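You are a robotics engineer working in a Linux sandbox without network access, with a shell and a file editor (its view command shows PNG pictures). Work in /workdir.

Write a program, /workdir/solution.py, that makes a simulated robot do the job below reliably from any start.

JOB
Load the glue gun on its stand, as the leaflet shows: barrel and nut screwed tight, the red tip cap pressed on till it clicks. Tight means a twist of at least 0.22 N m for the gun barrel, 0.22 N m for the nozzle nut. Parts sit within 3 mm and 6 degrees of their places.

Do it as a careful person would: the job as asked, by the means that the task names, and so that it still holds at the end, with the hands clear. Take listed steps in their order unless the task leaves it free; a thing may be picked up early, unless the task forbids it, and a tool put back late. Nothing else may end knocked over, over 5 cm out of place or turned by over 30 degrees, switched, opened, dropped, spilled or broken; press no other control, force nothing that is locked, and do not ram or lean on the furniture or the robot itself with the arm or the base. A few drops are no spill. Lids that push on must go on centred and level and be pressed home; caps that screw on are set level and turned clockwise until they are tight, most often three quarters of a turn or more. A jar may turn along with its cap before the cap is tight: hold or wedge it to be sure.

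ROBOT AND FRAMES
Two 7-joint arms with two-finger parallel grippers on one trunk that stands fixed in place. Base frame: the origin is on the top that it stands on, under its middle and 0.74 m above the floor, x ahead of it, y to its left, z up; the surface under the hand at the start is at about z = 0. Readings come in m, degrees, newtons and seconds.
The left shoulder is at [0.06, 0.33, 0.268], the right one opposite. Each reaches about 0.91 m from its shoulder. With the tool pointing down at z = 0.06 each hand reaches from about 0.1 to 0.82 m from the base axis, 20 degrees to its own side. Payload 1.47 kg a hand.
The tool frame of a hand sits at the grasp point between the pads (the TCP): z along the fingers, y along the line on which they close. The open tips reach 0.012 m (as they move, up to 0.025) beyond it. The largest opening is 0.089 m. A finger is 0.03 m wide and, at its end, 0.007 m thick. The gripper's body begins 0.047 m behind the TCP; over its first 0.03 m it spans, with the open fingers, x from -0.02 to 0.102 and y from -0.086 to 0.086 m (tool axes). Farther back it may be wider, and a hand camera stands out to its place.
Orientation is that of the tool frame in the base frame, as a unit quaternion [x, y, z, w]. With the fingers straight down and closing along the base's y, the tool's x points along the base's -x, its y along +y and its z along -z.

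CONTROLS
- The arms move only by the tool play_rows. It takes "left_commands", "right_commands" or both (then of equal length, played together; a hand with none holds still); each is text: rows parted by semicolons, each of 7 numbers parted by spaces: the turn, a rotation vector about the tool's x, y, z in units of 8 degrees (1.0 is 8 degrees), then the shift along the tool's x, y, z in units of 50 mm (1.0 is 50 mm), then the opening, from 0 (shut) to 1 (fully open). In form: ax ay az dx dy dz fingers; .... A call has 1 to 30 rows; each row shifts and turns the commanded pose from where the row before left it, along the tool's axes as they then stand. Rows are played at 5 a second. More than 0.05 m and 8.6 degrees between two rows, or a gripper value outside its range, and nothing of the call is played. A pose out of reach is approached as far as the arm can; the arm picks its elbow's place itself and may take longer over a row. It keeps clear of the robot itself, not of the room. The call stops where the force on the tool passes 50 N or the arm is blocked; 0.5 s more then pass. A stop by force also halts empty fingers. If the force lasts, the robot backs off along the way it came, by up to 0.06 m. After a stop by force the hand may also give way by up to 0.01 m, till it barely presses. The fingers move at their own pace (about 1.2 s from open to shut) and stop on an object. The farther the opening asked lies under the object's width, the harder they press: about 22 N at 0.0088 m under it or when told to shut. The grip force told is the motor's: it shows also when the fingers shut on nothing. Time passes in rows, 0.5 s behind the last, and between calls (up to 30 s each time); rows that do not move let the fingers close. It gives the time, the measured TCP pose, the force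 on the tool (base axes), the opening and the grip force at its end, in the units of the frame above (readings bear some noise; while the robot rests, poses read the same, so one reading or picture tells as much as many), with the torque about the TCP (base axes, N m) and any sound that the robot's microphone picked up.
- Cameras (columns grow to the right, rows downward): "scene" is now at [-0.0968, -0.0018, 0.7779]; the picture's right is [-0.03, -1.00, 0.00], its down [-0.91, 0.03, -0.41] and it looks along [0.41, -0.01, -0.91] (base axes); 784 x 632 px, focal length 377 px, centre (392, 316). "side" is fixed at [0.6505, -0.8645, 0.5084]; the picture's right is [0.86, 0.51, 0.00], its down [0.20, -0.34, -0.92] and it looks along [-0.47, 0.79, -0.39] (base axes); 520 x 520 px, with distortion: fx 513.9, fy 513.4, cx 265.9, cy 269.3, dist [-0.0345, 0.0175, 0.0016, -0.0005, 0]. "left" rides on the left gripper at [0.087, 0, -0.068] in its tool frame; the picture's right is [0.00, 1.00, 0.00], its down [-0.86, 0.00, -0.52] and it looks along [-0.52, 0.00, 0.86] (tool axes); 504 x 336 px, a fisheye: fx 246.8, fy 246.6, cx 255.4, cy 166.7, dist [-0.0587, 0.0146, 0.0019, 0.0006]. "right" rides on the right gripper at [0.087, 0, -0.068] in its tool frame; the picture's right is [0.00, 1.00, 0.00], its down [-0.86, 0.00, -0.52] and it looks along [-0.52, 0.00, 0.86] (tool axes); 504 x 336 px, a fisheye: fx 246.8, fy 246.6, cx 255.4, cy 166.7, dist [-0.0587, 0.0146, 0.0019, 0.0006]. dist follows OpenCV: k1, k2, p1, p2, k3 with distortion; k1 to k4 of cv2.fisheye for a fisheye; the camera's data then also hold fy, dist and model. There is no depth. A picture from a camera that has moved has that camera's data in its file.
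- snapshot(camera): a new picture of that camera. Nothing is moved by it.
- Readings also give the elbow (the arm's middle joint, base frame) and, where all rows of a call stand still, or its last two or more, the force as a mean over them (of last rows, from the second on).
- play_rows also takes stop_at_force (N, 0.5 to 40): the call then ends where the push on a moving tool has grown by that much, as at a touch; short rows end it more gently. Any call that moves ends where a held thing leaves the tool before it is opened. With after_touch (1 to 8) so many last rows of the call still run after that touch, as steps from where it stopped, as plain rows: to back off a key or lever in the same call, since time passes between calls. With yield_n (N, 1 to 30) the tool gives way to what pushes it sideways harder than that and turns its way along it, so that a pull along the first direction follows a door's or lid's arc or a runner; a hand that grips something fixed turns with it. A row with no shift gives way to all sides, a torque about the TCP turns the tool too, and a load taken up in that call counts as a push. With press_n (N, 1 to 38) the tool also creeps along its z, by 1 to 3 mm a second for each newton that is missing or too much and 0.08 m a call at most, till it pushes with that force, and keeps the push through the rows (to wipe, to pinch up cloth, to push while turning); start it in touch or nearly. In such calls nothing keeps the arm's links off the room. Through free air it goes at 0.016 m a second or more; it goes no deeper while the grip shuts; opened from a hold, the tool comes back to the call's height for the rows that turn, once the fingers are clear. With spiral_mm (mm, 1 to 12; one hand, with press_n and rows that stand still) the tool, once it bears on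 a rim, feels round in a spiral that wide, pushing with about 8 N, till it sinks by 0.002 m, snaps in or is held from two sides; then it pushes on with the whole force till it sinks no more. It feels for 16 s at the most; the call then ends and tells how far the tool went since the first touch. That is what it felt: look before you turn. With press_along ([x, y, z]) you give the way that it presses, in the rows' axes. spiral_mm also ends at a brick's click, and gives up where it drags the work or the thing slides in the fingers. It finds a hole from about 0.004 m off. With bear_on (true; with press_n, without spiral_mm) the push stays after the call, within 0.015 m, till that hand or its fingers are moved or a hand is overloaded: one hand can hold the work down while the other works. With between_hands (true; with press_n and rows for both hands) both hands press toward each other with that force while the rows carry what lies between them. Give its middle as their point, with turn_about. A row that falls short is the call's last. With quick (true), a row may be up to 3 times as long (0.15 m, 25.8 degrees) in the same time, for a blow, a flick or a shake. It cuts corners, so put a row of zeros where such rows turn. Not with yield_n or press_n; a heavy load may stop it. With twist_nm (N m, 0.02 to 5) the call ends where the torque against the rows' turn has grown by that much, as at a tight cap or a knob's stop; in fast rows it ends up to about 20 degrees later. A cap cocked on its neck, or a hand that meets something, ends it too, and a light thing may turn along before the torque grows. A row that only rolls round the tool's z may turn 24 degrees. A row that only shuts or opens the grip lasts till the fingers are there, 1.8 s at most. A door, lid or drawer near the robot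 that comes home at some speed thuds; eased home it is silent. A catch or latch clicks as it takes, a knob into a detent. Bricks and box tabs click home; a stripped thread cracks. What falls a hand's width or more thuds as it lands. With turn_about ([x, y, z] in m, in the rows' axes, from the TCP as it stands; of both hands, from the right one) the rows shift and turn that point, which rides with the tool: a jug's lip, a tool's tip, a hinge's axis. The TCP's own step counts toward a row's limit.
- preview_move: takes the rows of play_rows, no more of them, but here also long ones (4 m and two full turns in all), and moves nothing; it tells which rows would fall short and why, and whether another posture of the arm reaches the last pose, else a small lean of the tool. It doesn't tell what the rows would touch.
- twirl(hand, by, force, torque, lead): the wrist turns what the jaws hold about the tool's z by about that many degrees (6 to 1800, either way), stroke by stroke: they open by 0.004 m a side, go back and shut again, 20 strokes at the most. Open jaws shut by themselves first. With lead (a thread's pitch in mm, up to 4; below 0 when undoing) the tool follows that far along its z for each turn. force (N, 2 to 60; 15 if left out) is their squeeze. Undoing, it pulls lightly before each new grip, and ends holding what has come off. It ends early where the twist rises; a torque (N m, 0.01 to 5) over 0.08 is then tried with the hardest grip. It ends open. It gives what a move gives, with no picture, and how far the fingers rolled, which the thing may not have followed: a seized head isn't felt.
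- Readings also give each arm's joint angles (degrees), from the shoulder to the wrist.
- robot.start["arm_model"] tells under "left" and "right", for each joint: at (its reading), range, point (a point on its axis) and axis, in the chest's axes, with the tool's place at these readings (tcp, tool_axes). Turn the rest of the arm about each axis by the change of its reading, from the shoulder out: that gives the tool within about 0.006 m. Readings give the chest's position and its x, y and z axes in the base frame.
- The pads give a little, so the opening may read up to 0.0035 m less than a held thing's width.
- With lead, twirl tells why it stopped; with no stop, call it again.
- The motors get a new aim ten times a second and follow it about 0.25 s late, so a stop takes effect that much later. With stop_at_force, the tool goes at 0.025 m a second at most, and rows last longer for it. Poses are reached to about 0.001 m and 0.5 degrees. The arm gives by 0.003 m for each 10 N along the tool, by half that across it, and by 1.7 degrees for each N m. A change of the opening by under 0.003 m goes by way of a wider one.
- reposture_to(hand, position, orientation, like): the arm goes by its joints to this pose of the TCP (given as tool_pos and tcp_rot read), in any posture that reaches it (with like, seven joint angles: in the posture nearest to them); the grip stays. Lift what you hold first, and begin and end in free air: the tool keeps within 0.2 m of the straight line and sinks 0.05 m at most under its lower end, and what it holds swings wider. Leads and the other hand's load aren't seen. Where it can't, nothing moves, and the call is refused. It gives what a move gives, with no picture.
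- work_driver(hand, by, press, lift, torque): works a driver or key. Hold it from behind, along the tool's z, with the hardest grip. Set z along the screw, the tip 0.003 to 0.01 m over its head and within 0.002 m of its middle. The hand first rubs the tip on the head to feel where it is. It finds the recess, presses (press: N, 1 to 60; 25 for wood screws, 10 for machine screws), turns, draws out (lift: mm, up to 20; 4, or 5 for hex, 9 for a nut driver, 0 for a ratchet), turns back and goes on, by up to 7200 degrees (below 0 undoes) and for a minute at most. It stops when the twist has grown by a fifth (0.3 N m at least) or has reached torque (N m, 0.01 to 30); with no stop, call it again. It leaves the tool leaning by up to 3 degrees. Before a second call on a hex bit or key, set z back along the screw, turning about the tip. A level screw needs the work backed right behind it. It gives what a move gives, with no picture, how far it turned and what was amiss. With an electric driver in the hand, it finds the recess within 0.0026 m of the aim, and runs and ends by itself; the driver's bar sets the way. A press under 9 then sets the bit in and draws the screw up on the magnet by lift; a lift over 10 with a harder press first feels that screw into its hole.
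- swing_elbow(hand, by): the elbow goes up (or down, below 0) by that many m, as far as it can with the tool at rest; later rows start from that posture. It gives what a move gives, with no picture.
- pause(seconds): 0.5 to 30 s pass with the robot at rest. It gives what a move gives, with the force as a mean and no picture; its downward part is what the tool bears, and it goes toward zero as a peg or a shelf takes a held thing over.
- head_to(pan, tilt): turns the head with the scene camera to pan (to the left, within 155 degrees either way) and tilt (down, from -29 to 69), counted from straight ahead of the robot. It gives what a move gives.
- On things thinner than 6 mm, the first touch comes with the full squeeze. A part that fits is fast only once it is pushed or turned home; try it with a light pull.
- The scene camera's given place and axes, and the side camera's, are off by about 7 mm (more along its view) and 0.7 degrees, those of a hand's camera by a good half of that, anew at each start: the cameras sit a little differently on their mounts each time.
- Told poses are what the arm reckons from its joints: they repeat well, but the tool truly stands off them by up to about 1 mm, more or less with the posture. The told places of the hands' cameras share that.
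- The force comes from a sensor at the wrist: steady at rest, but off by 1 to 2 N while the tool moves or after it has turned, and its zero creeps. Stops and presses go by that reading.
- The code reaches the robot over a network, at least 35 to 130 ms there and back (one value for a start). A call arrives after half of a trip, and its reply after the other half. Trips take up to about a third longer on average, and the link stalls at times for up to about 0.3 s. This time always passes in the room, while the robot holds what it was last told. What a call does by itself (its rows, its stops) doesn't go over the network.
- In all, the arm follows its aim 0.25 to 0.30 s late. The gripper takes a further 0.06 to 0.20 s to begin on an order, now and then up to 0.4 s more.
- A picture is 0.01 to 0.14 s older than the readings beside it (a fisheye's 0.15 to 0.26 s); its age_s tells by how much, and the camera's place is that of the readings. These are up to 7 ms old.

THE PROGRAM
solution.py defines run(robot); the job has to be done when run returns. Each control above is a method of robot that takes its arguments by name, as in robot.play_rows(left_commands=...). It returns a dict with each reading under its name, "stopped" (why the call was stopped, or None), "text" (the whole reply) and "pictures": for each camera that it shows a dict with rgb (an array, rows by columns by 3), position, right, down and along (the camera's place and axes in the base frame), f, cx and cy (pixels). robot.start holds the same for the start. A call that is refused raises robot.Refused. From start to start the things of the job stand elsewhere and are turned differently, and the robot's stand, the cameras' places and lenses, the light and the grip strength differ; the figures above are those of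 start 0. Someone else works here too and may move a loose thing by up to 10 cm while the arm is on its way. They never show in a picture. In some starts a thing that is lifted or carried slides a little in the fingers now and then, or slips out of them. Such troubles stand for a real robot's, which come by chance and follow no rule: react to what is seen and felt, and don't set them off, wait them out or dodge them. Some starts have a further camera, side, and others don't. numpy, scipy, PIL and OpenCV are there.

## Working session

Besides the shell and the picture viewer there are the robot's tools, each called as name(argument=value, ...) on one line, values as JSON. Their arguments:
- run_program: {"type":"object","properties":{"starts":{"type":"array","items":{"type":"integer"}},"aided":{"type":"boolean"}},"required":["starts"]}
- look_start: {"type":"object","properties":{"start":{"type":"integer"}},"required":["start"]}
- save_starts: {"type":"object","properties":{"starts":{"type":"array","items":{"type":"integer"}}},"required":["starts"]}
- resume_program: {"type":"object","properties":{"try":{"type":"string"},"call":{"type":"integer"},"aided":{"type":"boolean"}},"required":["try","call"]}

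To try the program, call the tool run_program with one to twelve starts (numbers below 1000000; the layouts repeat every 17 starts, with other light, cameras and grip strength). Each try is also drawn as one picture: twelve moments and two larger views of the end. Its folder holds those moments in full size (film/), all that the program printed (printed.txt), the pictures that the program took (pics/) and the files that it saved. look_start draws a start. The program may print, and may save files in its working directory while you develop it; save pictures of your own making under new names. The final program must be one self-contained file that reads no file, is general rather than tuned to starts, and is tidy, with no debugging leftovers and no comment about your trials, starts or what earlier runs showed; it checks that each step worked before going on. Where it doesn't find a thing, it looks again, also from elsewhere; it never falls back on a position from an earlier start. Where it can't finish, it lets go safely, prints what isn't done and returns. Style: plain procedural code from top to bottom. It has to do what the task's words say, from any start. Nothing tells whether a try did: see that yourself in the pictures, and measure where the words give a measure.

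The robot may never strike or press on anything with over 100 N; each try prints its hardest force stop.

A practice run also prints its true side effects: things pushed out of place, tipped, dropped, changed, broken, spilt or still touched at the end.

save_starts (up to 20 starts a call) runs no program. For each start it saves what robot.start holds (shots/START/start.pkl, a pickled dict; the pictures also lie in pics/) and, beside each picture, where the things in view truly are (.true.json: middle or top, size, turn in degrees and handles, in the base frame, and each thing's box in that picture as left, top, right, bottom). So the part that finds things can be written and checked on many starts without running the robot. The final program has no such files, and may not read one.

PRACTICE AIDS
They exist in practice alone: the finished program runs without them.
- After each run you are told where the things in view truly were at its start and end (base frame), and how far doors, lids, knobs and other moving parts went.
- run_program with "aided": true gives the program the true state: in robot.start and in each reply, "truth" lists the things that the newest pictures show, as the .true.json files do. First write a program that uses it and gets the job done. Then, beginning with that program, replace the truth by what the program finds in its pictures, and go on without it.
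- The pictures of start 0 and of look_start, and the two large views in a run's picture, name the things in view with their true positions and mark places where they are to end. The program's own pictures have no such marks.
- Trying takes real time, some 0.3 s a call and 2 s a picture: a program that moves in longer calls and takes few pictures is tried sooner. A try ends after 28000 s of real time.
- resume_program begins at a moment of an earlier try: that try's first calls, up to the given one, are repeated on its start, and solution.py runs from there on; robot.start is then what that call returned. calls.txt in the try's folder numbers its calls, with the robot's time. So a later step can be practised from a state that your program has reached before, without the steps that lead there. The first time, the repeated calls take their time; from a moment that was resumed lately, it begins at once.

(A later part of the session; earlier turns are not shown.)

```bash
cd /workdir && cat src/d_main.py
```

```text
# ---------------------------------------------------------------- finding the parts

def find_fixtures(job):
    """Finds the leaflet, the stand and the rack from the head, which turns if it has to."""
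    for pan in (None, 0, -35, 35):
        if pan is not None:
            command(job, 'head_to', pan=pan, tilt=60)
        view = look_from_head(job)
        leaflet = find_leaflet(view)
        stand = best_of(refit([view], rough, leaflet) for rough in search([view], 'stand', leaflet))
        rack = find_rack(view, leaflet)
        if leaflet['score'] > 0.4 and min(stand['score'], rack['score']) > SEEN:
            job.update(leaflet=leaflet, stand=dict(foot=stand['foot'], yaw=leaflet['yaw']), rack=rack)
            return view
    raise RuntimeError('the stand, the rack and the leaflet are not all in sight')


def calibrate(job, hand):
    """Looks at the stand from all round to learn how this hand's camera sits. Gives these views."""
    work_with(job, hand)
    views = []
    for extra in (0, -25, 25):
        for roll, height in ((-60, 0.25), (-90, 0.14), (0, 0.14), (90, 0.14), (120, 0.25)):
            views.append(look_from_above(job, job['stand']['foot'], roll + extra, height))
        solved = solve_mount(views, job['stand']['foot'])
        if solved:
            job['mount'][hand], job['stand by'][hand] = solved
            return [mounted(view, job['mount'][hand]) for view in views]
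    raise RuntimeError("the stand's screws can't be made out")


def survey(job):
    """Parks the arms, calibrates both hand cameras and finds where everything stands."""
    for hand in SHOULDER:
        select_hand(job, hand)
        park(job)
    overview = find_fixtures(job)
    views = []
    for hand in sorted(SHOULDER, key=lambda hand: -from_shoulder(hand, job['stand']['foot'])):
        views += calibrate(job, hand)
    job['head error'] = gun_axis(job) - job['stand']['foot']
    job['stand'] = job['stand by'][job['hand']]
    overview['eye'] = overview['eye'] + job['head error']
    for thing, pattern_of in (('leaflet', leaflet_pattern), ('rack', rack_pattern)):
        guess = dict(job[thing], foot=job[thing]['foot'] + job['head error'])
        job[thing] = fit_fixture(views, pattern_of, guess, 0.02, np.arange(-2, 2.1, 0.5))
    spot_parts(job, overview, views)
    for name in STEPS:
        guess = job['loose'].get(name)
        if not guess or guess['score'] < CERTAIN:
            locate(job, name, guess and middle_of(guess))


def spot_parts(job, overview, views):
    """Notes the parts in sight, the most striking ones first. It takes three views for the full score."""
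    for name in ('disc', 'cap', 'nut', 'seal', 'cartridge', 'barrel', 'nozzle'):
        guesses = distinct(sightings(job, [overview], name)[:5] + sightings(job, views[::2], name)[:3])
        fits = [refit(views, guess, job['leaflet'], 0.015) for guess in guesses]
        for body in fits:
            body['score'] *= min(len(seeing(views, body_points(body), job['leaflet'])) / 3, 1)
        if best_of(fits)['score'] > LIKELY:
            job['loose'][name] = best_of(fits)


def plausible(job, bodies, core=0.5):
    """Leaves out those whose core would sit inside something else. The seal goes round its peg."""
    kept = []
    for body in bodies:
        spokes = body_points(body) - middle_of(body)
        points = middle_of(body) + np.vstack([spokes * share for share in (0, core / 2, core)])
        if body['name'] == 'seal' or clearance(job, points, obstacles(job, body['name'])) > -0.003:
            kept.append(body)
    return kept


def sightings(job, views, name, **where):
    """Where the views seem to show a part, the best first."""
    guesses = plausible(job, search(views, name, job['leaflet'], **where))
    return distinct(refit(views, guess, job['leaflet']) for guess in guesses[:12])


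def settle(job, views, body):
    """Fits a part closely: as found if the views allow it, else raised or leaning. One view alone is never sure."""
    views = seeing(views, body_points(body), job['leaflet'])
    if len(views) < 2:
        return best_of(plausible(job, [dict(body, score=min(0.75 * body['score'], SEEN))], 0.9))
    resting = fit_body(views, body, [X, Y], 0.012)
    raised = fit_body(views, resting, [X, Y, Z], 0.012)
    across = unit(np.cross(body['axis'], X if abs(body['axis'][2]) > 0.5 else Z))
    leaning = fit_turned(views, raised, [X, Y, Z], [across, np.cross(across, body['axis'])], (12, 12, 6, 3))
    raised['score'] -= 0.06 if body['name'] == 'seal' else 0.12
    leaning['score'] -= 0.1 if body['name'] == 'seal' else 0.2
    fits = [resting, raised, leaning]
    return best_of(fits if from_gun(job, body['foot']) < 0.015 else plausible(job, fits, 0.9))


def search_gun(job, views, name):
    """The best match for a part anywhere on its way down the gun."""
    half = (STEPS[name]['over'] - STEPS[name]['seat']) * MM / 2
    middle = middle_of(seated(job, name)) + half * Z
    guesses = [body_at(name, middle, Z)] + (leaning_seals(middle) if name == 'seal' else [])
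    return best_of(fit_body(views, fit_body(views, guess, [Z], half), [X, Y, Z], 0.005) for guess in guesses)


def identify(job, views, name, place):
    """The best match for a part round a place: standing or fallen, on the table, on the stand or on the gun."""
    guesses = sightings(job, views, name, near=place)
    near, rings = (middle_of(guesses[0]), 0) if best_of(guesses)['score'] > 0.75 else (place, 2)
    guesses += sightings(job, views, name, fallen=True, near=near, rings=rings)
    for fallen in (False, True) if from_gun(job, near) < 0.1 + rings * TILE else ():
        raised = sightings(job, views, name, fallen=fallen, near=gun_axis(job), rings=1, floor=PLATE[2])
        guesses += [body for body in raised if gaps(at_height(middle_of(body), 0)[None], [plate_block(job)]) < 0.002]
    if name == job['step'] and from_gun(job, place) < 0.05:
        guesses.append(search_gun(job, views, name))
    best = best_of(settle(job, views, guess) for guess in ranked(guesses)[:5])
    return right_way_round(seeing(views, body_points(best), job['leaflet']), best) if best['score'] else best


def inspect(job, name, place, again=True):
    """Looks at a place from three sides. Gives the best match for the part anywhere near."""
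    hand = job['hand']
    if not hand or from_shoulder(hand, place) > 0.68 or from_shoulder(hand, place * [1, -1, 1]) < 0.3:
        work_with(job, min(SHOULDER, key=lambda hand: from_shoulder(hand, place)))
    over_all = STEPS[name]['over'] * MM + length_of(name) + 0.03 if from_gun(job, place) < 0.05 else 0
    views = [look_from_above(job, place, roll, max(over_all, 0.16)) for roll in (-100, 0, 100)]
    found = identify(job, views, name, place)
    if again and found['score'] > LIKELY and np.linalg.norm((middle_of(found) - place)[:2]) > 0.04:
        closer = inspect(job, name, middle_of(found), False)
        confirmed = closer['score'] > LIKELY and np.linalg.norm(closer['foot'] - found['foot']) < 0.005
        return dict(closer, score=max(closer['score'], found['score'] * confirmed))
    keep_track(job, views, name)
    return found


def places_to_search(job, name, last_place):
    """Where a part was last, where the head seems to see it, what the head can't see, and then the whole table."""
    if last_place is not None:
        yield last_place
    park(job)
    overview = look_from_head(job)
    guesses = distinct(sightings(job, [overview], name) + sightings(job, [overview], name, fallen=True))
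    yield from [middle_of(guess) for guess in guesses[:8]]
    yield from [0.12 * X] + [at_height(shoulder, 0) + 0.15 * X for shoulder in SHOULDER.values()]
    sweep = grid([0.25, 0.42, 0.59], np.arange(-3, 4) * 0.18, [0])
    sweep = sweep[~behind_leaflet(job['leaflet'], sweep, overview['eye'])]
    yield from sorted(sweep, key=lambda place: from_gun(job, place))


def locate(job, name, last_place):
    """Finds a part wherever it is. A doubtful match counts only if the search brings no better one."""
    job['loose'].pop(name, None)
    visited, found = [], []
    for place in places_to_search(job, name, last_place):
        if all(np.linalg.norm((place - other)[:2]) > 0.08 for other in visited[1:]):
            visited.append(place)
            found.append(inspect(job, name, place))
        if found[-1]['score'] > CERTAIN:
            break
    if best_of(found)['score'] <= SEEN:
        raise RuntimeError('the %s is nowhere to be seen' % name)
    job['loose'][name] = best_of(found)


def keep_track(job, views, skip):
    """Notes the new place of any other part near the hand that has been moved."""
    for name, body in job['loose'].items():
        near = np.linalg.norm((body['foot'] - views[0]['tcp'])[:2]) < 0.2
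        if name != skip and near and seeing(views, body_points(body), job['leaflet'], 0.9):
            still_there = refit(views, body, job['leaflet'])['score']
            if still_there < SEEN:
                found = best_of(sightings(job, views, name, near=body['foot']))
                if found['score'] > max(SEEN + 0.2, still_there + 0.3):
                    job['loose'][name] = found


# ---------------------------------------------------------------- taking a part

def in_tool_frame(job, body):
    place, axes = measured_pose(job)
    return dict(body, foot=(body['foot'] - place) @ axes, axis=body['axis'] @ axes)


def held_body(job):
    place, axes = measured_pose(job)
    return dict(job['held'], foot=place + axes @ job['held']['foot'], axis=axes @ job['held']['axis'])


def skew_of(axis):
    """The pitch of the tool at which an axis, given in the tool frame, stands upright."""
    return np.degrees(np.arctan2(-axis[0], -axis[2]))


def grip_on(body, grip, axes, aside):
    """The TCP at which the pads hold enough of the part, above what it rests on and short of its foot."""
    axis, up, (low, high) = body['axis'] @ axes, Z @ axes, grip['hold']
    shifts = grid(np.arange(-24, 25), [0], np.arange(-24, 25)) * MM
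    tips = grip['tips'] * MM * axis + aside * X + shifts
    line = np.outer(np.linspace(low, high, 20), axis * MM) - tips[:, None]
    on_pad = (np.abs(line[..., 0]) < PAD_HALF - MM) & (line[..., 2] > -0.035)
    contact = (on_pad * ramp(-line[..., 2], 0, 0.005)).mean(axis=1)
    lacking = np.maximum(1 - contact / min(12 / (high - low), 0.7, contact.max()), 0)
    lowest = body['foot'][2] + tips @ up - np.abs(up[:2]) @ [PAD_HALF, grip['width'] * MM / 2 + PLAY + 0.007]
    beyond = np.maximum((low + 1) * MM - tips @ axis + PAD_HALF * abs(axis[0]), 0) / MM * (body['axis'][2] > -0.5)
    cost = 20 * lacking ** 2 + 100 * ramp(lacking, 0.6, 1) + 0.1 * beyond ** 2 + 20 * np.linalg.norm(shifts, axis=1)
    places = tips - tip_reach(grip['width'] * MM) * Z
    toward_palm = places[:, 2] - ((body_points(body) - body['foot']) @ axes)[:, 2].min()
    floor = max(body_points(body)[:, 2].min(), 0)
    cost += 1000 * ((lowest < floor + 0.0009) | (toward_palm > 0.035) | (lacking > 0.85))
    for radius, height in outline_of(body['name']):
        if 'ends' not in grip and 2 * radius > (grip['width'] + 4) * MM:
            flange = height * axis + np.outer(np.linspace(-0.9, 0.9, 7), radius * np.cross(axis, Y)) - tips[:, None]
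            cost += 1000 * ((np.abs(flange[..., 0]) < PAD_HALF + 1.5 * MM) & (flange[..., 2] < 1.5 * MM)).any(axis=1)
    return body['foot'] + axes @ places[cost.argmin()], cost.min()


def closing_directions(body, grip):
    """Yaw and bank of the ways in which the fingers can close on a part."""
    axis = body['axis']
    first = unit(np.cross(axis, Z if abs(axis[2]) < 0.999 else X))
    directions = [axis, -axis] if 'ends' in grip else [turn(axis, angle) @ first for angle in range(0, 360, 10)]
    return [(heading(way) - 90, np.degrees(np.arcsin(way[2]))) for way in directions if abs(way[2]) < 0.51]


def grasp_options(job, body):
    """Ways to take a part; each further grip that it will need before it can be mounted costs extra."""
    name, upright = body['name'], body['axis'][2] > 0.5
    blocks = obstacles(job, name)
    bearing = gaps(at_height(middle_of(body), 0)[None], blocks)[0] <= -0.003
    blocks, options = np.vstack([blocks[~bearing], robot_blocks()]), []
    if upright:
        grips, pitches = GRIPS[name][:1], (0, -12, 12, -25, 25, -38, 38, -50, -62)
        asides, plays = (0, -0.007, 0.007), (PLAY, PLAY / 2)
    else:
        grips, pitches = GRIPS[name], range(-65, 40, 5)
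        asides, plays = [0], (2.4 * PLAY, PLAY, PLAY / 2)
    for grip in grips:
        for (yaw, bank), pitch, aside in itertools.product(closing_directions(body, grip), pitches, asides):
            axes = tool_axes(yaw, pitch, bank)
            place, cost = grip_on(body, grip, axes, aside)
            held = dict(body, foot=(body['foot'] - place) @ axes, axis=body['axis'] @ axes, grip=grip)
            later, quarters = next_pitch(held)
            cost += 8 * (not square(held)) + 25 * quarters + 1.5 * (aside != 0)
            cost += (later / 60) ** 2 + max(later - 30, 0) / 5 + 12 * (upright and pitch < -40)
            if grip is GRIPS[name][0] or quarters:
                for hand, play in itertools.product(SHOULDER, plays):
                    widths = grip['width'] * MM + np.array([0, 2 * play])
                    total = cost + 3 * plays.index(play) + 5 * GRIPS[name].index(grip)
                    options.append(dict(option(job, hand, place, axes, widths, blocks, total), grip=grip, play=play))
    return options


def next_pitch(held):
    """The pitch at which a held part is put down, and by how many quarter turns it is then short of upright."""
    skew = skew_of(held['axis'])
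    if 'ends' in held['grip']:
        return 0, 1
    if held['name'] == 'seal':
        return (0 if abs(held['axis'][2]) > 0.65 else np.sign(wrap(2 * skew)) * 30), 0
    ways = [(wrap(skew - 90 * quarters), abs(quarters)) for quarters in (0, 1, -1, 2)]
    return next(way for way in ways if PITCHES[0] < way[0] < PITCHES[1])


def holding(job, grip):
    return abs(measured_width(job) - grip['width'] * MM) < 0.004


def confirm(job, views, body):
    """Fits a part anew; one that these views can't show is taken to be where it was."""
    return refit(views, body, job['leaflet']) if seeing(views, body_points(body), job['leaflet'], 0.7) else body


def approach(job, body, place, axes):
    """Brings the open fingers to just over a part, going by touch once they are near anything."""
    over = body_points(body)[:, 2].max() + 0.012 - (finger_points(job['opening']) @ axes.T)[:, 2].min()
    clear = max(over, clear_height(job, [(place, axes)], 0))
    return travel(job, at_height(place, clear), axes) and move_straight(job, at_height(place, over), stop_at_force=5)


def take(job, name):
    """Takes a loose part. Gives False if it wasn't where it was last seen or the grip missed it."""
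    body, job['opening'] = job['loose'][name], FULL_OPEN
    grasp = choose(job, grasp_options(job, body))
    roll = wrap(angles_of(grasp['axes'])[0] - easy_yaw(job['hand'], grasp['place']))
    views = [look_from_above(job, middle_of(body), roll)]
    keep_track(job, views, name)
    body = confirm(job, views, body)
    if body['score'] < LIKELY:
        return False
    if name == 'seal':
        settled = settle(job, [look_from_above(job, middle_of(body), side, 0.07) for side in (-80, 80)], body)
        body = settled if settled['score'] > SEEN else body
    job['loose'][name] = body
    grasp = choose(job, grasp_options(job, body), job['tried'])
    job['tried'].append(grasp)
    job['opening'] = grasp['grip']['width'] * MM + 2 * grasp['play']
    if not approach(job, body, grasp['place'], grasp['axes']):
        return False
    close = confirm(job, [look(job)], body)
    if close['score'] < LIKELY:
        return False
    place = np.round(grasp['place'] + close['foot'] - body['foot'], 3)
    move(job, [(at_height(place, job['aim'][0][2]), grasp['axes'])] * 2)
    move_straight(job, place, stop_at_force=5)
    if job['aim'][0][2] < place[2] + 0.002:
        set_opening(job, 0)
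        if holding(job, grasp['grip']):
            held = in_tool_frame(job, close)
            axis = unit(held['axis'] * (Y if 'ends' in grasp['grip'] else X + Z))
            job['held'] = dict(body_at(name, middle_of(held) * (X + Z), axis), grip=grasp['grip'])
            job['held']['score'] = fit_in_fingers(job, [look(job)])['score']
            del job['loose'][name], job['tried'][:]
            return True
    let_go(job, name, grasp['grip'])
    return False


def fit_in_fingers(job, views):
    """Matches the held part where it was gripped; in the fingers' shadow only its edges count."""
    return fit_body(views, dict(held_body(job), colour='any'), measured_pose(job)[1].T[:2], 0.001)


def check_hold(job, views):
    """Notes how the part sits in the fingers now. Gives False if they have lost their hold."""
    if not holding(job, job['held']['grip']):
        return False
    steady = fit_in_fingers(job, views)
    if steady['score'] < 0.75 * job['held']['score']:
        slid = fit_body(views, steady, measured_pose(job)[1].T[1:], 0.02)
        if slid['score'] > steady['score'] + 0.15:
            held = in_tool_frame(job, slid)
            job['held'].update(foot=held['foot'] * [1, 0, 1], axis=held['axis'], score=held['score'])
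    return True


def square(held):
    """Whether a part sits in the fingers well enough to go onto the gun."""
    centred = abs(held['foot'][0]) < (0.002 if held['name'] in SCREWED else 0.012)
    return centred and -held['axis'][2] > np.cos(np.radians(3))


def let_go(job, name, grip):
    """Opens the fingers and lifts them off the part."""
    set_opening(job, max(measured_width(job), grip['width'] * MM) + 2 * PLAY)
    job['held'] = None
    lift(job, length_of(name) - GRIPS[name][0]['tips'] * MM + 0.015, 0.02)


def put_down_options(job):
    """Ways to set the held part on a free spot of the table, as nearly upright as the wrist allows."""
    held, hand = job['held'], job['hand']
    pitch, quarters = next_pitch(held)
    widths, blocks = [held['grip']['width'] * MM + 2 * PLAY], obstacles(job)
    carried, options = np.vstack([body_points(held), finger_points(measured_width(job))]), []
    for spot in gun_axis(job) + grid(np.linspace(-0.21, 0.21, 15), np.linspace(-0.21, 0.21, 15), [0]):
        room = clearance(job, spot[None], blocks * [1, 1, 1, 1, 1, 1, 1, 100]) - radius_of(held['name'])
        for roll in range(-150, 151, 30) if room > 0.015 and 0.26 < from_shoulder(hand, spot) < 0.58 else ():
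            yaw = easy_yaw(hand, spot) + roll
            axes = tool_axes(yaw, pitch)
            place = at_height(spot - axes @ middle_of(held), -(carried @ axes.T)[:, 2].min())
            cost = 0.15 / max(min(room, clearance(job, (body_points(held) @ axes.T + place) * (X + Y), blocks)), 0.001)
            pick = tool_axes(heading(axes @ held['axis']), -55) if quarters == 1 else tool_axes(yaw)
            cost += 2 * option(job, hand, at_height(spot, 0.025), pick, widths, blocks)['cost']
            options.append(option(job, hand, place, axes, widths, blocks, cost))
    return options


def put_down(job):
    """Sets the held part on the table. Gives where it went, also if it slips out on the way."""
    held, options = job['held'], put_down_options(job)
    for _ in range(6):
        down = choose(job, options)
        arrived = travel(job, down['place'] + 0.02 * Z, down['axes'])
        if arrived:
            tips = (finger_points(measured_width(job)) @ down['axes'].T)[:, 2].min()
            move_straight(job, at_height(down['place'], -tips - 0.003), 0.0015, stop_at_force=TOUCH)
        if arrived or measured_width(job) < 0.003:
            spot = middle_of(held_body(job))
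            let_go(job, held['name'], held['grip'])
            return spot
        avoid(options, down)
    raise RuntimeError("the %s can't be put down" % held['name'])


# ---------------------------------------------------------------- putting a part on the gun

def over_gun(job, foot_height, axes):
    """The TCP that puts the held part's foot on the gun's axis."""
    return np.round(at_height(gun_axis(job), foot_height) - axes @ job['held']['foot'], 3)


def check_gun(job, views):
    """Whether the part that was mounted last is still in its place. If not, its step counts as not done."""
    across = measured_pose(job)[1][:, 1]
    if job['fitted'] and fit_body(views, seated(job, job['fitted'][-1]), [Z, across], 0.003)['score'] < LIKELY:
        print('The %s is no longer in its place.' % job['fitted'].pop())
        return False
    return True


def bring_to_gun(job):
    """Carries the held part to just over the gun. Gives whether both are ready for it to go on."""
    hand, step = job['hand'], STEPS[job['held']['name']]
    blocks = obstacles(job)
    blocks = blocks[gaps(gun_axis(job)[None], blocks)[0] > 0]
    options = []
    for roll in range(-120, 121, 15):
        axes = tool_axes(easy_yaw(hand, gun_axis(job)) + roll)
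        options.append(option(job, hand, over_gun(job, step['seat'] * MM, axes), axes,
                              [measured_width(job) + 2 * PLAY], blocks, abs(roll) / 100))
    axes = choose(job, options)['axes']
    if not travel(job, over_gun(job, step['over'] * MM + 0.025, axes), axes):
        return False
    views = [look(job)]
    return check_hold(job, views) and square(job['held']) and check_gun(job, views)


def press(job, force, **options):
    move(job, [job['aim']] * 10, press_n=force, **options)


def is_down(job, within=0.002):
    name = job['held']['name']
    return held_body(job)['foot'][2] < STEPS[name]['rest'] * MM + within or (name == 'cap' and 'snap' in job['heard'])


def lower_home(job):
    """Lowers the held part till it bears, feeling gently for the way in if it catches. Gives whether it is down."""
    name, grip, axes = job['held']['name'], job['held']['grip'], job['aim'][1]
    over, rest = STEPS[name]['over'] * MM, STEPS[name]['rest'] * MM
    entry = over_gun(job, min(over + 0.004, held_body(job)['foot'][2]), axes)
    bottom = over_gun(job, rest - 0.003, axes)[2]
    move(job, [(at_height(entry, job['aim'][0][2]), axes), (entry, axes), (entry, axes)], stop_at_force=TOUCH)
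    for force in (TOUCH, TOUCH, TOUCH, 12):
        if holding(job, grip) and not is_down(job):
            move_straight(job, at_height(job['aim'][0], bottom), max((over - rest) / 27, 0.001), stop_at_force=force)
        if holding(job, grip) and not is_down(job):
            press(job, force, spiral_mm=4)
        if np.linalg.norm((job['aim'][0] - entry)[:2]) > 0.0025 and not is_down(job):
            move_straight(job, at_height(entry, job['aim'][0][2] + 0.002))
    return holding(job, grip) and is_down(job, 0.0035)


def turn_clockwise(job, by, torque):
    """Turns the part down its thread. Gives why the turning stopped early, if it did."""
    reply = command(job, 'twirl', hand=job['hand'], by=by, force=20, torque=torque, lead=THREAD_LEAD)
    job['aim'] = measured_pose(job)
    return reply['stopped']


def screw_tight(job):
    """Screws the part on till it is tight, then snugs it against its stop. Gives whether it got tight."""
    for _ in range(4):
        stopped = turn_clockwise(job, 900, TIGHT)
        if stopped:
            break
    if 'torque asked' not in str(stopped):
        return False
    turn_clockwise(job, 60, SNUG)
    return True


def height_on_gun(job, name):
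    """Looks at the gun. Gives how far the part sits over its seat, or None if it isn't on the gun."""
    guess = dict(seated(job, name), foot=seated(job, name)['foot'] + 0.008 * Z)
    found = fit_body([look(job)], guess, [Z, measured_pose(job)[1][:, 1]], 0.012)
    off = found['foot'] - seated(job, name)['foot']
    return off[2] if found['score'] > 0.3 and np.linalg.norm(off[:2]) < 0.003 else None


def mount_part(job):
    """Seats the held part, screws or clicks it home, lets go and checks it. Gives whether all is well."""
    name, grip = job['held']['name'], job['held']['grip']
    fast = lower_home(job)
    if not fast and holding(job, grip):
        if move_straight(job, over_gun(job, STEPS[name]['over'] * MM + 0.025, job['aim'][1]), stop_at_force=20):
            return False
    if fast and name in SCREWED:
        fast = screw_tight(job)
    if fast and name in ('nozzle', 'cap'):
        press(job, 15)
    if fast and name == 'cap' and 'snap' not in job['heard']:
        press(job, 30)
        fast = 'snap' in job['heard']
    let_go(job, name, grip)
    height = height_on_gun(job, name)
    return fast and height is not None and abs(height) < 0.004


def try_step(job, name):
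    """Takes the part and mounts it. If that goes wrong, it is put down or searched for, ready for the next try."""
    place = middle_of(job['loose'][name])
    if take(job, name):
        on_gun = from_gun(job, held_body(job)['foot']) < 0.003
        if square(job['held']) and (on_gun or bring_to_gun(job)) and mount_part(job):
            job['fitted'].append(name)
            job['heard'] = ''
            return
        if job['held'] and measured_width(job) > 0.003:
            place = put_down(job)
        else:
            place, job['held'] = measured_pose(job)[0], None
    locate(job, name, place)


def load_gun(job):
    """Works through the leaflet's steps, always at the first one that isn't done."""
    tries = dict.fromkeys(STEPS, 0)
    while len(job['fitted']) < len(STEPS):
        name = job['step'] = list(STEPS)[len(job['fitted'])]
        tries[name] += 1
        if tries[name] > 12:
            raise RuntimeError("the %s won't go on" % name)
        if name not in job['loose']:
            locate(job, name, gun_axis(job))
        try_step(job, name)


def withdraw(job):
    """Sets down what is still held, if need be right where the hand is, and takes the arm out of the way."""
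    if job['held']:
        try:
            put_down(job)
        except (RuntimeError, job['robot'].Refused):
            move_straight(job, at_height(job['aim'][0], 0.02), 0.004, stop_at_force=TOUCH)
            let_go(job, job['held']['name'], job['held']['grip'])
    try:
        park(job)
    except job['robot'].Refused:
        print('The arm stays raised where it is.')


def run(robot):
    job = {'robot': robot, 'now': robot.start, 'heard': '', 'bumps': 0, 'hand': None, 'held': None, 'step': None,
           'head error': np.zeros(3), 'mount': {}, 'stand by': {}, 'loose': {}, 'fitted': [], 'tried': []}
    try:
        survey(job)
        load_gun(job)
        print('The glue gun is loaded.')
    except Exception as trouble:
        print('Stopped: %s. Not done: %s.' % (trouble, ', '.join(name for name in STEPS if name not in job['fitted'])))
    withdraw(job)
```

```bash
cd /workdir && cat src/a_head.py src/c_motion.py
```

```text
"""Loads the glue gun on its stand: disc, cartridge, barrel, seal, nozzle, nut, tip cap.

Every part is a body of revolution. It is found by matching its outline and colour in the
pictures, taken from above, looked at in the fingers, lowered onto the gun's axis by touch and
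looked at again in its place. Lengths are in metres and angles in degrees, unless marked mm.
"""
import itertools

import cv2
import numpy as np
from scipy.optimize import least_squares
from scipy.spatial.transform import Rotation

X, Y, Z = np.eye(3)
MM = 0.001

# In mm. outline: (radius, height) from the foot up. rings: further circles that show as edges.
# knurl: heights at which ribs run along it. bore: radius of a hole right through. socket: radius of the
# hole that tells its foot from its top. dip: by how many degrees it points down when it lies.
SHAPES = {
    'stand': dict(colour='blue', outline=[(28, 8), (28, 38), (22, 38), (22, 52)]),
    'disc': dict(colour='yellow', outline=[(16.8, 0), (17.1, 17)], socket=5.3),
    'cartridge': dict(colour='cream', outline=[(20.1, 0), (19.9, 74), (6.4, 74), (6.2, 102)],
                      rings=[(20, 57.7), (20, 64.2), (18, 0)]),
    'barrel': dict(colour='grey', rings=[(7.7, 99.7), (22.5, 0)], knurl=(3, 8, 12, 17),
                   outline=[(27.2, 0), (27.2, 19.5), (26, 19.5), (26, 89.7), (12, 89.7), (12, 99.7)]),
    'seal': dict(colour='green', outline=[(11, 0), (11, 6)], rings=[(7.3, 0), (7.3, 6)], bore=7.3),
    'nozzle': dict(colour='pale', rings=[(7, 0)], dip=7,
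                   outline=[(11, 0), (11, 9.5), (6.3, 9.5), (6.3, 44.5), (3.1, 54.5), (3, 66.5)]),
    'nut': dict(colour='black', outline=[(16.6, 0), (16.3, 28.3)], rings=[(6.2, 28.3), (12.5, 0)], socket=12.5),
    'cap': dict(colour='red', outline=[(6.6, 0), (6.6, 19)], socket=3.3),
}
# In mm. width: between the pads. hold: the stretch of the part's axis that they may cover. tips: where
# on it the finger tips go. The first grip is for mounting; the others get a fallen part out of a corner.
GRIPS = {
    'disc': [dict(width=34, hold=(0, 17), tips=3), dict(width=17.5, hold=(0, 17), tips=8.5, ends=True)],
    'cartridge': [dict(width=39.5, hold=(0, 73), tips=46), dict(width=12.5, hold=(75, 102), tips=92)],
    'barrel': [dict(width=51.5, hold=(20, 89), tips=60), dict(width=24, hold=(91, 100), tips=107)],
    'seal': [dict(width=21.5, hold=(0, 6), tips=1), dict(width=6, hold=(0, 6), tips=3, ends=True)],
    'nozzle': [dict(width=12.2, hold=(11, 44), tips=18)],
    'nut': [dict(width=34, hold=(0, 28), tips=6), dict(width=29, hold=(0, 28), tips=14, ends=True)],
    'cap': [dict(width=13.6, hold=(0, 19), tips=3), dict(width=19.5, hold=(0, 19), tips=9.5, ends=True)],
}
# In mm, in the leaflet's order. over: top of what the part goes over. rest: where its foot stops when
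# it is lowered. seat: where its foot ends.
STEPS = {
    'disc': dict(over=64, rest=52, seat=52),
    'cartridge': dict(over=70, rest=52, seat=52),
    'barrel': dict(over=154, rest=47.5, seat=41),
    'seal': dict(over=154, rest=141, seat=141),
    'nozzle': dict(over=154, rest=147, seat=147),
    'nut': dict(over=215, rest=140.5, seat=132),
    'cap': dict(over=215, rest=203, seat=203),
}
SCREWED = ('barrel', 'nut')
TIGHT, SNUG = 0.3, 0.4                    # N m
TOUCH = 3                                 # N
THREAD_LEAD = 2                           # mm
CERTAIN, SEEN, LIKELY = 0.65, 0.5, 0.4    # scores that end a search, that count as a sighting, that confirm one
SCREWS = np.array([[54, 39, 9], [54, -39, 9], [-54, -39, 9], [-54, 39, 9]]) * MM
PLATE = np.array([65, 50, 8]) * MM        # the stand's foot: half length, half width, height
INLET = np.array([0, 42, 23]) * MM        # the middle of the stand's brass air inlet
RACK = np.array([53.5, 21, 12]) * MM      # half length, half width, height
RACK_PEG = 27.5 * MM                      # from the rack's middle to each of its pegs
RACK_POST = 24 * MM                       # height of the shoulder that the seal's peg has
BOARD_HALF, BOARD_LENGTH, BOARD_LEAN = 0.21, 0.297, 28
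WALL_BEHIND = 0.2                         # from the leaflet's lower edge
TILE = 0.06
SHOULDER = {'left': np.array([0.06, 0.33, 0.268]), 'right': np.array([0.06, -0.33, 0.268])}
ELBOW_HALF, ELBOW_RADIUS = 0.065, 0.055   # the elbow's housing, as a capsule along its axis
FOREARM_RADIUS = 0.045
FULL_OPEN, PAD_HALF = 0.0887, 0.015
PLAY = 0.007                              # between an open finger and its part
PITCHES = (-66, 41)                       # between these the hand and its camera clear the table
SPANS = (0.165, 0.6)                      # shoulder to wrist; any nearer and the elbow swings out
CAMERA_PLACE = np.array([0.087, 0, -0.0675])
CAMERA_AXES = np.array([[0, -0.8559, -0.5172], [1, 0, 0], [0, -0.5172, 0.8559]])


# ---------------------------------------------------------------- geometry

def unit(v):
    return v / (np.linalg.norm(v, axis=-1, keepdims=True) + 1e-12)


def turn(axis, degrees):
    return Rotation.from_rotvec(np.asarray(axis) * np.radians(degrees)).as_matrix()


def heading(v):
    return np.degrees(np.arctan2(v[1], v[0]))


def wrap(degrees):
    return (degrees + 180) % 360 - 180


def at_height(p, z):
    return np.array([p[0], p[1], z])


def grid(*ranges):
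    return np.stack(np.meshgrid(*ranges, indexing='ij'), -1).reshape(-1, len(ranges))


def outline_of(name):
    return np.array(SHAPES[name]['outline']) * MM


def length_of(name):
    return outline_of(name)[-1, 1]


def radius_of(name):
    return outline_of(name)[:, 0].max()


def middle_of(body):
    return body['foot'] + body['axis'] * length_of(body['name']) / 2


def body_at(name, middle, axis):
    return dict(name=name, foot=middle - axis * length_of(name) / 2, axis=axis)


def body_points(body):
    ring = unit(grid([-1, 0, 1], [-1, 0, 1], [-1, 0, 1]))
    ring = unit(ring - np.outer(ring @ body['axis'], body['axis']))
    rims = [height * body['axis'] + radius * ring for radius, height in outline_of(body['name'])]
    return body['foot'] + np.vstack(rims)


def block(place, top, radius=0, yaw=0, half=(0, 0)):
    """An obstacle that stands on the table: a box, grown sideways by a radius."""
    return [place[0], place[1], np.cos(np.radians(yaw)), np.sin(np.radians(yaw)), *half, radius, top]


def gaps(points, blocks):
    """The distance of each point from each block; below zero inside it."""
    x, y, cosine, sine, half_length, half_width, radius, top = np.transpose(blocks)
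    dx, dy = points[:, :1] - x, points[:, 1:2] - y
    along, across = np.abs(dx * cosine + dy * sine) - half_length, np.abs(dy * cosine - dx * sine) - half_width
    beside = np.hypot(np.maximum(along, 0), np.maximum(across, 0)) + np.minimum(np.maximum(along, across), 0) - radius
    return np.maximum(beside, points[:, 2:] - top)


def tip_reach(width):
    """How far the finger tips stand beyond the TCP; the fingers swing on 55 mm links."""
    return np.sqrt(0.055 ** 2 - (width / 2 - 0.0089) ** 2) - 0.030


def board_points(yaw, flat):
    """Points (across, up) of the leaflet, from the middle of its lower edge."""
    return np.asarray(flat) @ (turn(Z, yaw) @ turn(X, 90 - BOARD_LEAN))[:, :2].T



# ---------------------------------------------------------------- keeping clear

def finger_points(width):
    """Points on the fingers in the tool frame."""
    half, tip, across = width / 2, tip_reach(width), np.linspace(-PAD_HALF, PAD_HALF, 5)
    return np.vstack([grid(across, [half, half + 0.008, -half, -half - 0.008], [tip, tip - 0.01]),
                      grid(across, [half, half + 0.016, -half, -half - 0.016], [tip - 0.02, tip - 0.04])])


def housing_points(width):
    """Points on the knuckles, the wrist and the camera in the tool frame."""
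    out = width / 2 + np.array([0.025, 0.043])
    ring = unit(grid([-1, 0, 1], [-1, 0, 1], [0]))
    wrist = [(0.03, 0.047), (0.045, 0.1), (0.055, 0.16), (0.06, 0.22), (0.08, 0.29)]
    return np.vstack([grid([-0.018, 0, 0.018], [*out, *-out], [tip_reach(width) - 0.05, -0.06, -0.09]),
                      *[ring * radius - back * Z for radius, back in wrist],
                      grid([0.075, 0.09, 0.108], [-0.022, 0, 0.022], [-0.058, -0.1]),
                      grid([0.055], [0], [-0.09]), grid([-0.057], [-0.028, 0, 0.028], [-0.075, -0.12])])


def gun_axis(job):
    """The foot of the gun's axis as the working arm reckons it."""
    return job['stand by'].get(job['hand'], job['stand'])['foot']


def from_gun(job, place):
    return np.linalg.norm((place - gun_axis(job))[:2])


def seated(job, name):
    return dict(name=name, foot=at_height(gun_axis(job), STEPS[name]['seat'] * MM), axis=Z)


def block_of(body):
    half = np.linalg.norm(body['axis'][:2]) * length_of(body['name']) / 2
    top = body_points(body)[:, 2].max()
    return block(middle_of(body), top, radius_of(body['name']), heading(body['axis']), (half, 0))


def robot_blocks():
    """The flanges and columns of the arms, and the foot, bracket and pole that carry the head."""
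    flanges = [block(shoulder, 0.02, 0.063) for shoulder in SHOULDER.values()]
    columns = [block(shoulder, 0.36, 0.055) for shoulder in SHOULDER.values()]
    return flanges + columns + [block([0, 0], 0.08, 0.05), block([0, 0], 0.102, 0.005, 0, (0.071, 0.02)),
                                block([-0.09, 0], 1, 0.035, 0, (0.065, 0))]


def plate_block(job):
    return block(job['stand']['foot'], PLATE[2], 0, job['stand']['yaw'], PLATE[:2])


def obstacles(job, skip=None):
    """Everything on the table but the leaflet and the part to skip. A part that is lost may be on the gun."""
    stand, yaw, rack = job['stand']['foot'], job['stand']['yaw'], job['rack']
    blocks = [plate_block(job), block(stand + turn(Z, yaw) @ INLET, 0.031, 0, yaw, (0.007, 0.014)),
              block(stand, 0.04, 0.028), block(stand, 0.052, 0.022), block(stand, 0.064, 0.005),
              block(rack['foot'], RACK[2], 0, rack['yaw'], RACK[:2])]
    blocks += [block(rack['foot'] + turn(Z, rack['yaw']) @ X * along, 0.029, 0.0095) for along in (RACK_PEG, -RACK_PEG)]
    known = [skip, *job['fitted'], *job['loose'], job['held'] and job['held']['name']]
    lost = [name for name in STEPS if job['step'] and name not in known]
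    for name in job['fitted'] + lost:
        foot = STEPS[name]['seat' if name in job['fitted'] else 'over'] * MM
        blocks += [block(stand, foot + height, radius) for radius, height in outline_of(name)[1:]]
    blocks += [block_of(body) for name, body in job['loose'].items() if name != skip]
    return np.array(robot_blocks() + blocks)


def from_wall(job, points):
    """The wall is behind the leaflet; the stand is screwed down square to it."""
    yaw = job['leaflet']['yaw'] + wrap(4 * (job['stand']['yaw'] - job['leaflet']['yaw'])) / 4
    return WALL_BEHIND - np.max((points - job['leaflet']['foot']) @ turn(Z, yaw)[:, 1])


def clearance(job, points, blocks):
    """The least distance of the points from the blocks, the leaflet and the wall behind it."""
    across, depth, up = ((points - job['leaflet']['foot']) @ turn(Z, job['leaflet']['yaw'])).T
    lean = np.radians(BOARD_LEAN)
    from_board = np.max([up * np.sin(lean) - depth * np.cos(lean), np.abs(across) - BOARD_HALF,
                         up - BOARD_LENGTH * np.cos(lean)], axis=0)
    return min(gaps(points, blocks).min(), from_board.min(), from_wall(job, points))


# ---------------------------------------------------------------- moving

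def command(job, control, **arguments):
    """Calls one of the robot's controls and keeps its readings and sounds."""
    reply = job['now'] = getattr(job['robot'], control)(**arguments)
    job['heard'] += str(reply.get('heard', ''))
    if 'left the tool' in str(reply.get('stopped')):
        print('The %s slipped out of the fingers.' % job['step'])
    return reply


def tool_axes(yaw, pitch=0, bank=0):
    """Fingers down, the hand's camera looking along yaw; pitch leans the fingers that way, bank across it."""
    return turn(Z, yaw) @ turn(X, bank) @ turn(Y, 180 - pitch)


def angles_of(axes):
    """Gives yaw, pitch and bank."""
    yaw, bank, tilt = Rotation.from_matrix(axes).as_euler('ZXY', degrees=True)
    return yaw, wrap(180 - tilt), bank


def easy_yaw(hand, place):
    """The yaw that leaves the wrist in the middle of its range; roll is counted from it."""
    return heading(SHOULDER[hand] - place)


def from_shoulder(hand, place):
    return np.linalg.norm((place - SHOULDER[hand])[:2])


def to_wrist(hand, place, axes):
    """From the shoulder to the wrist joint, which lies behind the tool and is set off toward the shoulder."""
    behind = place - 0.247 * axes[:, 2] - SHOULDER[hand]
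    return behind - 0.076 * unit(behind * (X + Y))


def within_reach(hand, place, nearest, farthest):
    """The spot of the table nearest to a place that lies so far from the hand's shoulder."""
    shoulder = at_height(SHOULDER[hand], 0)
    return shoulder + unit(at_height(place, 0) - shoulder) * np.clip(from_shoulder(hand, place), nearest, farthest)


def measured_pose(job):
    now, hand = job['now'], job['hand']
    return np.array(now[hand + '_tool_pos']), Rotation.from_quat(now[hand + '_tcp_rot']).as_matrix()


def measured_width(job):
    return job['now'][job['hand'] + '_gripper_width']


def steps_through(job, poses, longest, widest):
    """The way from the present aim through the poses, as pairs of a turn and a shift in the tool's axes."""
    (place, axes), steps = job['aim'], []
    for next_place, next_axes in poses:
        rotation = Rotation.from_matrix(axes.T @ next_axes).as_rotvec(degrees=True)
        count = int(max(np.linalg.norm(next_place - place) / longest, np.linalg.norm(rotation) / widest)) + 1
        for i in range(count):
            current = axes @ Rotation.from_rotvec(rotation * i / count, degrees=True).as_matrix()
            steps.append((rotation / count, (next_place - place) @ current / count))
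        place, axes = next_place, next_axes
    return steps


def as_rows(job, steps):
    rows = [[*rotation / 8, *shift / 0.05, min(job['opening'] / FULL_OPEN, 1)] for rotation, shift in steps]
    return {job['hand'] + '_commands': '; '.join(' '.join('%.6f' % v for v in row) for row in rows)}


def move(job, poses, **options):
    """Takes the working hand through the poses. Gives whether it ran them to their end."""
    steps = steps_through(job, poses, 0.025 if job['held'] else 0.045, 8.4)
    for first in range(0, len(steps), 30):
        reply = command(job, 'play_rows', **as_rows(job, steps[first:first + 30]), **options)
        if reply['stopped'] or 'out of reach' in reply['text']:
            break
    job['bumps'] += any(word in str(reply['stopped']) for word in ('blocked', 'limit'))
    place, axes = measured_pose(job)
    off = Rotation.from_matrix(axes.T @ poses[-1][1]).magnitude()
    job['aim'] = np.round(place, 3), axes if off > 0.008 or reply['stopped'] else poses[-1][1]
    return not reply['stopped'] and np.linalg.norm(place - poses[-1][0]) < 0.008 and off < 0.03


def set_opening(job, width):
    job['opening'] = width
    move(job, [job['aim']])


def move_straight(job, place, step=0.04, **options):
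    """Goes to a place in rows no longer than step, and comes to rest."""
    start, axes = job['aim']
    places = np.linspace(start, place, int(np.linalg.norm(place - start) / step) + 2)[1:]
    return move(job, [(spot, axes) for spot in [*places, place]], **options)


def lift(job, by, step=0.04, **options):
    return move_straight(job, job['aim'][0] + by * Z, step, **options)


def clear_height(job, poses, over_table):
    """The TCP's least height at which the hand and its load clear everything in these poses."""
    width = max(job['opening'], measured_width(job))
    load = [body_points(job['held'])] if job['held'] else []
    points = np.vstack([finger_points(width), housing_points(width), *load])
    swept = np.vstack([points @ axes.T + at_height(place, 0) for place, axes in poses])
    height, blocks = over_table - swept[:, 2].min(), obstacles(job)
    wrists = np.array([to_wrist(job['hand'], at_height(place, 0), axes) for place, axes in poses])
    while height < 0.38 and (clearance(job, swept + height * Z, blocks) < 0.02
                             or np.linalg.norm(wrists + height * Z, axis=1).min() < SPANS[0] - 0.01):
        height += 0.01
    return height


def route(job, place, axes):
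    """Poses that lead up, across and down to a pose.

    A load is kept as low as the way allows. The empty hand passes over any part, wherever that may stand by now.
    """
    hand, (start, start_axes) = job['hand'], job['aim']
    first, last = np.array(angles_of(start_axes)), np.array(angles_of(axes))
    wrist = job['now'][hand + '_joint angles'][6] * (1 if hand == 'left' else -1)
    first[0] = wrist + wrap(first[0] - easy_yaw(hand, start) - wrist)
    last[0] = wrap(last[0] - easy_yaw(hand, place))
    nearest = min(0.25, from_shoulder(hand, start), from_shoulder(hand, place))
    count = min(int(max(np.linalg.norm((place - start)[:2]) / 0.04, np.abs(last - first).max() / 16)) + 2, 13)
    level = []
    for spot, (roll, pitch, bank) in zip(np.linspace(start, place, count), np.linspace(first, last, count)):
        spot = within_reach(hand, spot, nearest, 1)
        level.append((spot, tool_axes(easy_yaw(hand, spot) + roll, pitch, bank)))
    tallest = 0 if job['held'] else max([length_of(name) for name in STEPS if name not in job['fitted']], default=0)
    needed = np.array([start[2], *[clear_height(job, leg, tallest + 0.02) for leg in zip(level, level[1:])], place[2]])
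    heights = np.minimum(np.maximum.accumulate(needed), np.maximum.accumulate(needed[::-1])[::-1])
    return [(spot + height * Z, frame) for (spot, frame), *pair in zip(level, heights, heights[1:])
            for height in dict.fromkeys(pair)][1:]


def arm_keeps_clear(job, poses):
    """Whether the elbow and the forearm keep clear on the way. The arm takes each step with the least joint motion."""
    hand, rooms, blocks = job['hand'], [], obstacles(job)[len(robot_blocks()):]
    model, angles = job['robot'].start['arm_model'][hand], job['now'][hand + '_joint angles']
    for rotation, shift in steps_through(job, poses, 0.006, 2):
        joints, axes = arm_joints(model, angles)
        joints += job['now']['chest position']
        elbow = np.vstack(joints[2:4, None] + np.outer([-1, 0, 1], axes[3]) * ELBOW_HALF)
        forearm = joints[5] + np.outer(np.linspace(0, (joints[3] - joints[5]) @ axes[4], 15), axes[4])
        rooms.append(min(min(clearance(job, points, blocks), points[:, 2].min()) - needed
                         for points, needed in ((elbow, ELBOW_RADIUS + 0.02), (forearm, FOREARM_RADIUS + 0.01))))
        jacobian = np.hstack([axes[:7], np.cross(axes[:7], joints[7] - joints[:7])]).T
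        angles = angles + np.linalg.pinv(jacobian) @ np.r_[rotation @ axes[7:], np.degrees(shift @ axes[7:])]
    return min(rooms) > min(0, rooms[0] - 0.01)


def reachable(job, poses):
    rows = as_rows(job, steps_through(job, poses, 1, 170))
    return arm_keeps_clear(job, poses) and 'would fall short' not in job['robot'].preview_move(**rows)['text']


def raise_elbow(job):
    """Brings the elbow back up if it has drifted to one side."""
    hand = job['hand']
    if abs(unit(np.cross(Z, to_wrist(hand, *job['aim']))) @ (job['now'][hand + '_elbow'] - SHOULDER[hand])) > 0.09:
        command(job, 'swing_elbow', hand=hand, by=0.1)


def travel(job, place, axes):
    """Goes to a pose and comes to rest there. Gives whether it got there."""
    if job['bumps'] > 2:
        raise RuntimeError('the arm keeps meeting something')
    poses = route(job, place, axes) + [(place, axes)]
    return arm_keeps_clear(job, poses) and move(job, poses)


def reposture(job, place, roll):
    """Takes the arm by its joints to a pose with the fingers down and the elbow up."""
    hand = job['hand']
    sign = 1 if hand == 'right' else -1
    axes = tool_axes(easy_yaw(hand, place) + roll)
    like = [sign * heading(place - SHOULDER[hand]), -20, 0, 120, 0, 80, -sign * roll]
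    command(job, 'reposture_to', hand=hand, position=[float(v) for v in place], like=[float(v) for v in like],
            orientation=[float(v) for v in Rotation.from_matrix(axes).as_quat()])
    job['aim'] = measured_pose(job)


def entry_place(job):
    """Where the hand comes out and goes back: high over the stand."""
    return at_height(within_reach(job['hand'], job['stand']['foot'], 0.28, 0.45), 0.36)


def park(job):
    """Folds the working arm above its own shoulder, out of the way and out of the head's view."""
    hand = job['hand']
    if hand:
        if 'stand' in job:
            way_back = route(job, entry_place(job), tool_axes(easy_yaw(hand, entry_place(job))))
            raise_elbow(job)
            if arm_keeps_clear(job, way_back):
                move(job, way_back)
        if job['aim'][0][2] < 0.34:
            lift(job, 0.35 - job['aim'][0][2])
        reposture(job, at_height(SHOULDER[hand], 0.55) + 0.18 * X, -90 if hand == 'left' else 90)
        job['hand'] = None


def select_hand(job, hand):
    job['hand'] = hand
    job['aim'], job['opening'] = measured_pose(job), FULL_OPEN


def work_with(job, hand):
    """Brings this hand over the stand; only one arm is out at a time."""
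    if job['hand'] != hand:
        park(job)
        select_hand(job, hand)
        reposture(job, entry_place(job), 0)


def option(job, hand, place, axes, widths, blocks, cost=0):
    """A pose for a hand, with a cost for being cramped, twisted, stretched, or near the other arm or the wall."""
    fingers = np.vstack([finger_points(width) for width in widths]) @ axes.T + place
    housing = housing_points(max(widths)) @ axes.T + place
    room = min(clearance(job, fingers, blocks), clearance(job, housing, blocks) - 0.003, housing[:, 2].min())
    span = np.linalg.norm(to_wrist(hand, place, axes))
    to_other = min(from_shoulder(hand, point * [1, -1, 1]) for point in (place, place - 0.25 * axes[:, 2]))
    yaw, pitch, bank = angles_of(axes)
    cost += 0.03 / max(room, 0.003) + 5000 * max(0.004 - room, 0)
    cost += 800 * max(SPANS[0] - span, 0, span - SPANS[1]) + 200 * max(0.3 - to_other, 0)
    cost += 8 * (from_wall(job, SHOULDER[hand]) < 0.35)
    cost += (wrap(yaw - easy_yaw(hand, place)) / 110) ** 4 + (pitch / 60) ** 2 + (bank / 15) ** 2
    return dict(hand=hand, place=np.round(place, 3), axes=axes, cost=cost, room=room)


def avoid(options, failed):
    """Raises the cost of the options that are like one that has failed."""
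    for other in options:
        if other['hand'] == failed['hand']:
            turned, shifted = (np.linalg.norm(other[key] - failed[key]) for key in ('axes', 'place'))
            same_lean = other['axes'][:, 2] @ failed['axes'][:, 2] > 0.99
            other['cost'] += 20 * np.exp(-3 * turned - 30 * shifted) + 3 * same_lean


def choose(job, options, failed=()):
    """Gives the cheapest option that the arm can follow, and brings out the hand for it."""
    options = [candidate for candidate in options if candidate['room'] > -0.003]
    for earlier in failed:
        avoid(options, earlier)
    raise_elbow(job)
    for _ in range(40 if options else 0):
        best = min(options, key=lambda candidate: candidate['cost'] + 6 * (candidate['hand'] != job['hand']))
        opening = job['opening']
        work_with(job, best['hand'])
        job['opening'] = opening
        if reachable(job, route(job, best['place'], best['axes'])):
            return best
        avoid(options, best)
    raise RuntimeError('neither hand gets there')


def look(job):
    hand = job['hand']
    picture = job['robot'].snapshot(camera=hand)['pictures'][hand]
    view = hand_view(picture, job['now'], hand, job['mount'].get(hand, np.zeros(6)), job['leaflet'])
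    return dict(view, blocks=obstacles(job, job['step']))


def look_from_above(job, place, roll, height=0.2):
    """Takes a picture from over a place, or from as near to that as the hand gets ahead of its shoulder."""
    hand, place = job['hand'], place + max(0.1 - place[0], 0) * X
    job['opening'] = FULL_OPEN
    raise_elbow(job)
    for inward, share in itertools.product((0, 0.05, 0.1, 0.15), (1, 0.5)):
        spot = within_reach(hand, place + inward * unit((gun_axis(job) - place) * (X + Y)), 0.22, 0.6)
        axes = tool_axes(easy_yaw(hand, spot) + roll * share)
        spot = at_height(spot, max(height, clear_height(job, [(spot, axes)], 0)))
        if spot[2] < 0.38 and reachable(job, route(job, spot, axes)):
            travel(job, spot, axes)
            break
    return look(job)


def look_from_head(job):
    picture = job['robot'].snapshot(camera='scene')['pictures']['scene']
    view = scene_view(picture, job['now'], job['robot'].start['arm_model'])
    return dict(view, eye=view['eye'] + job['head error'])
```

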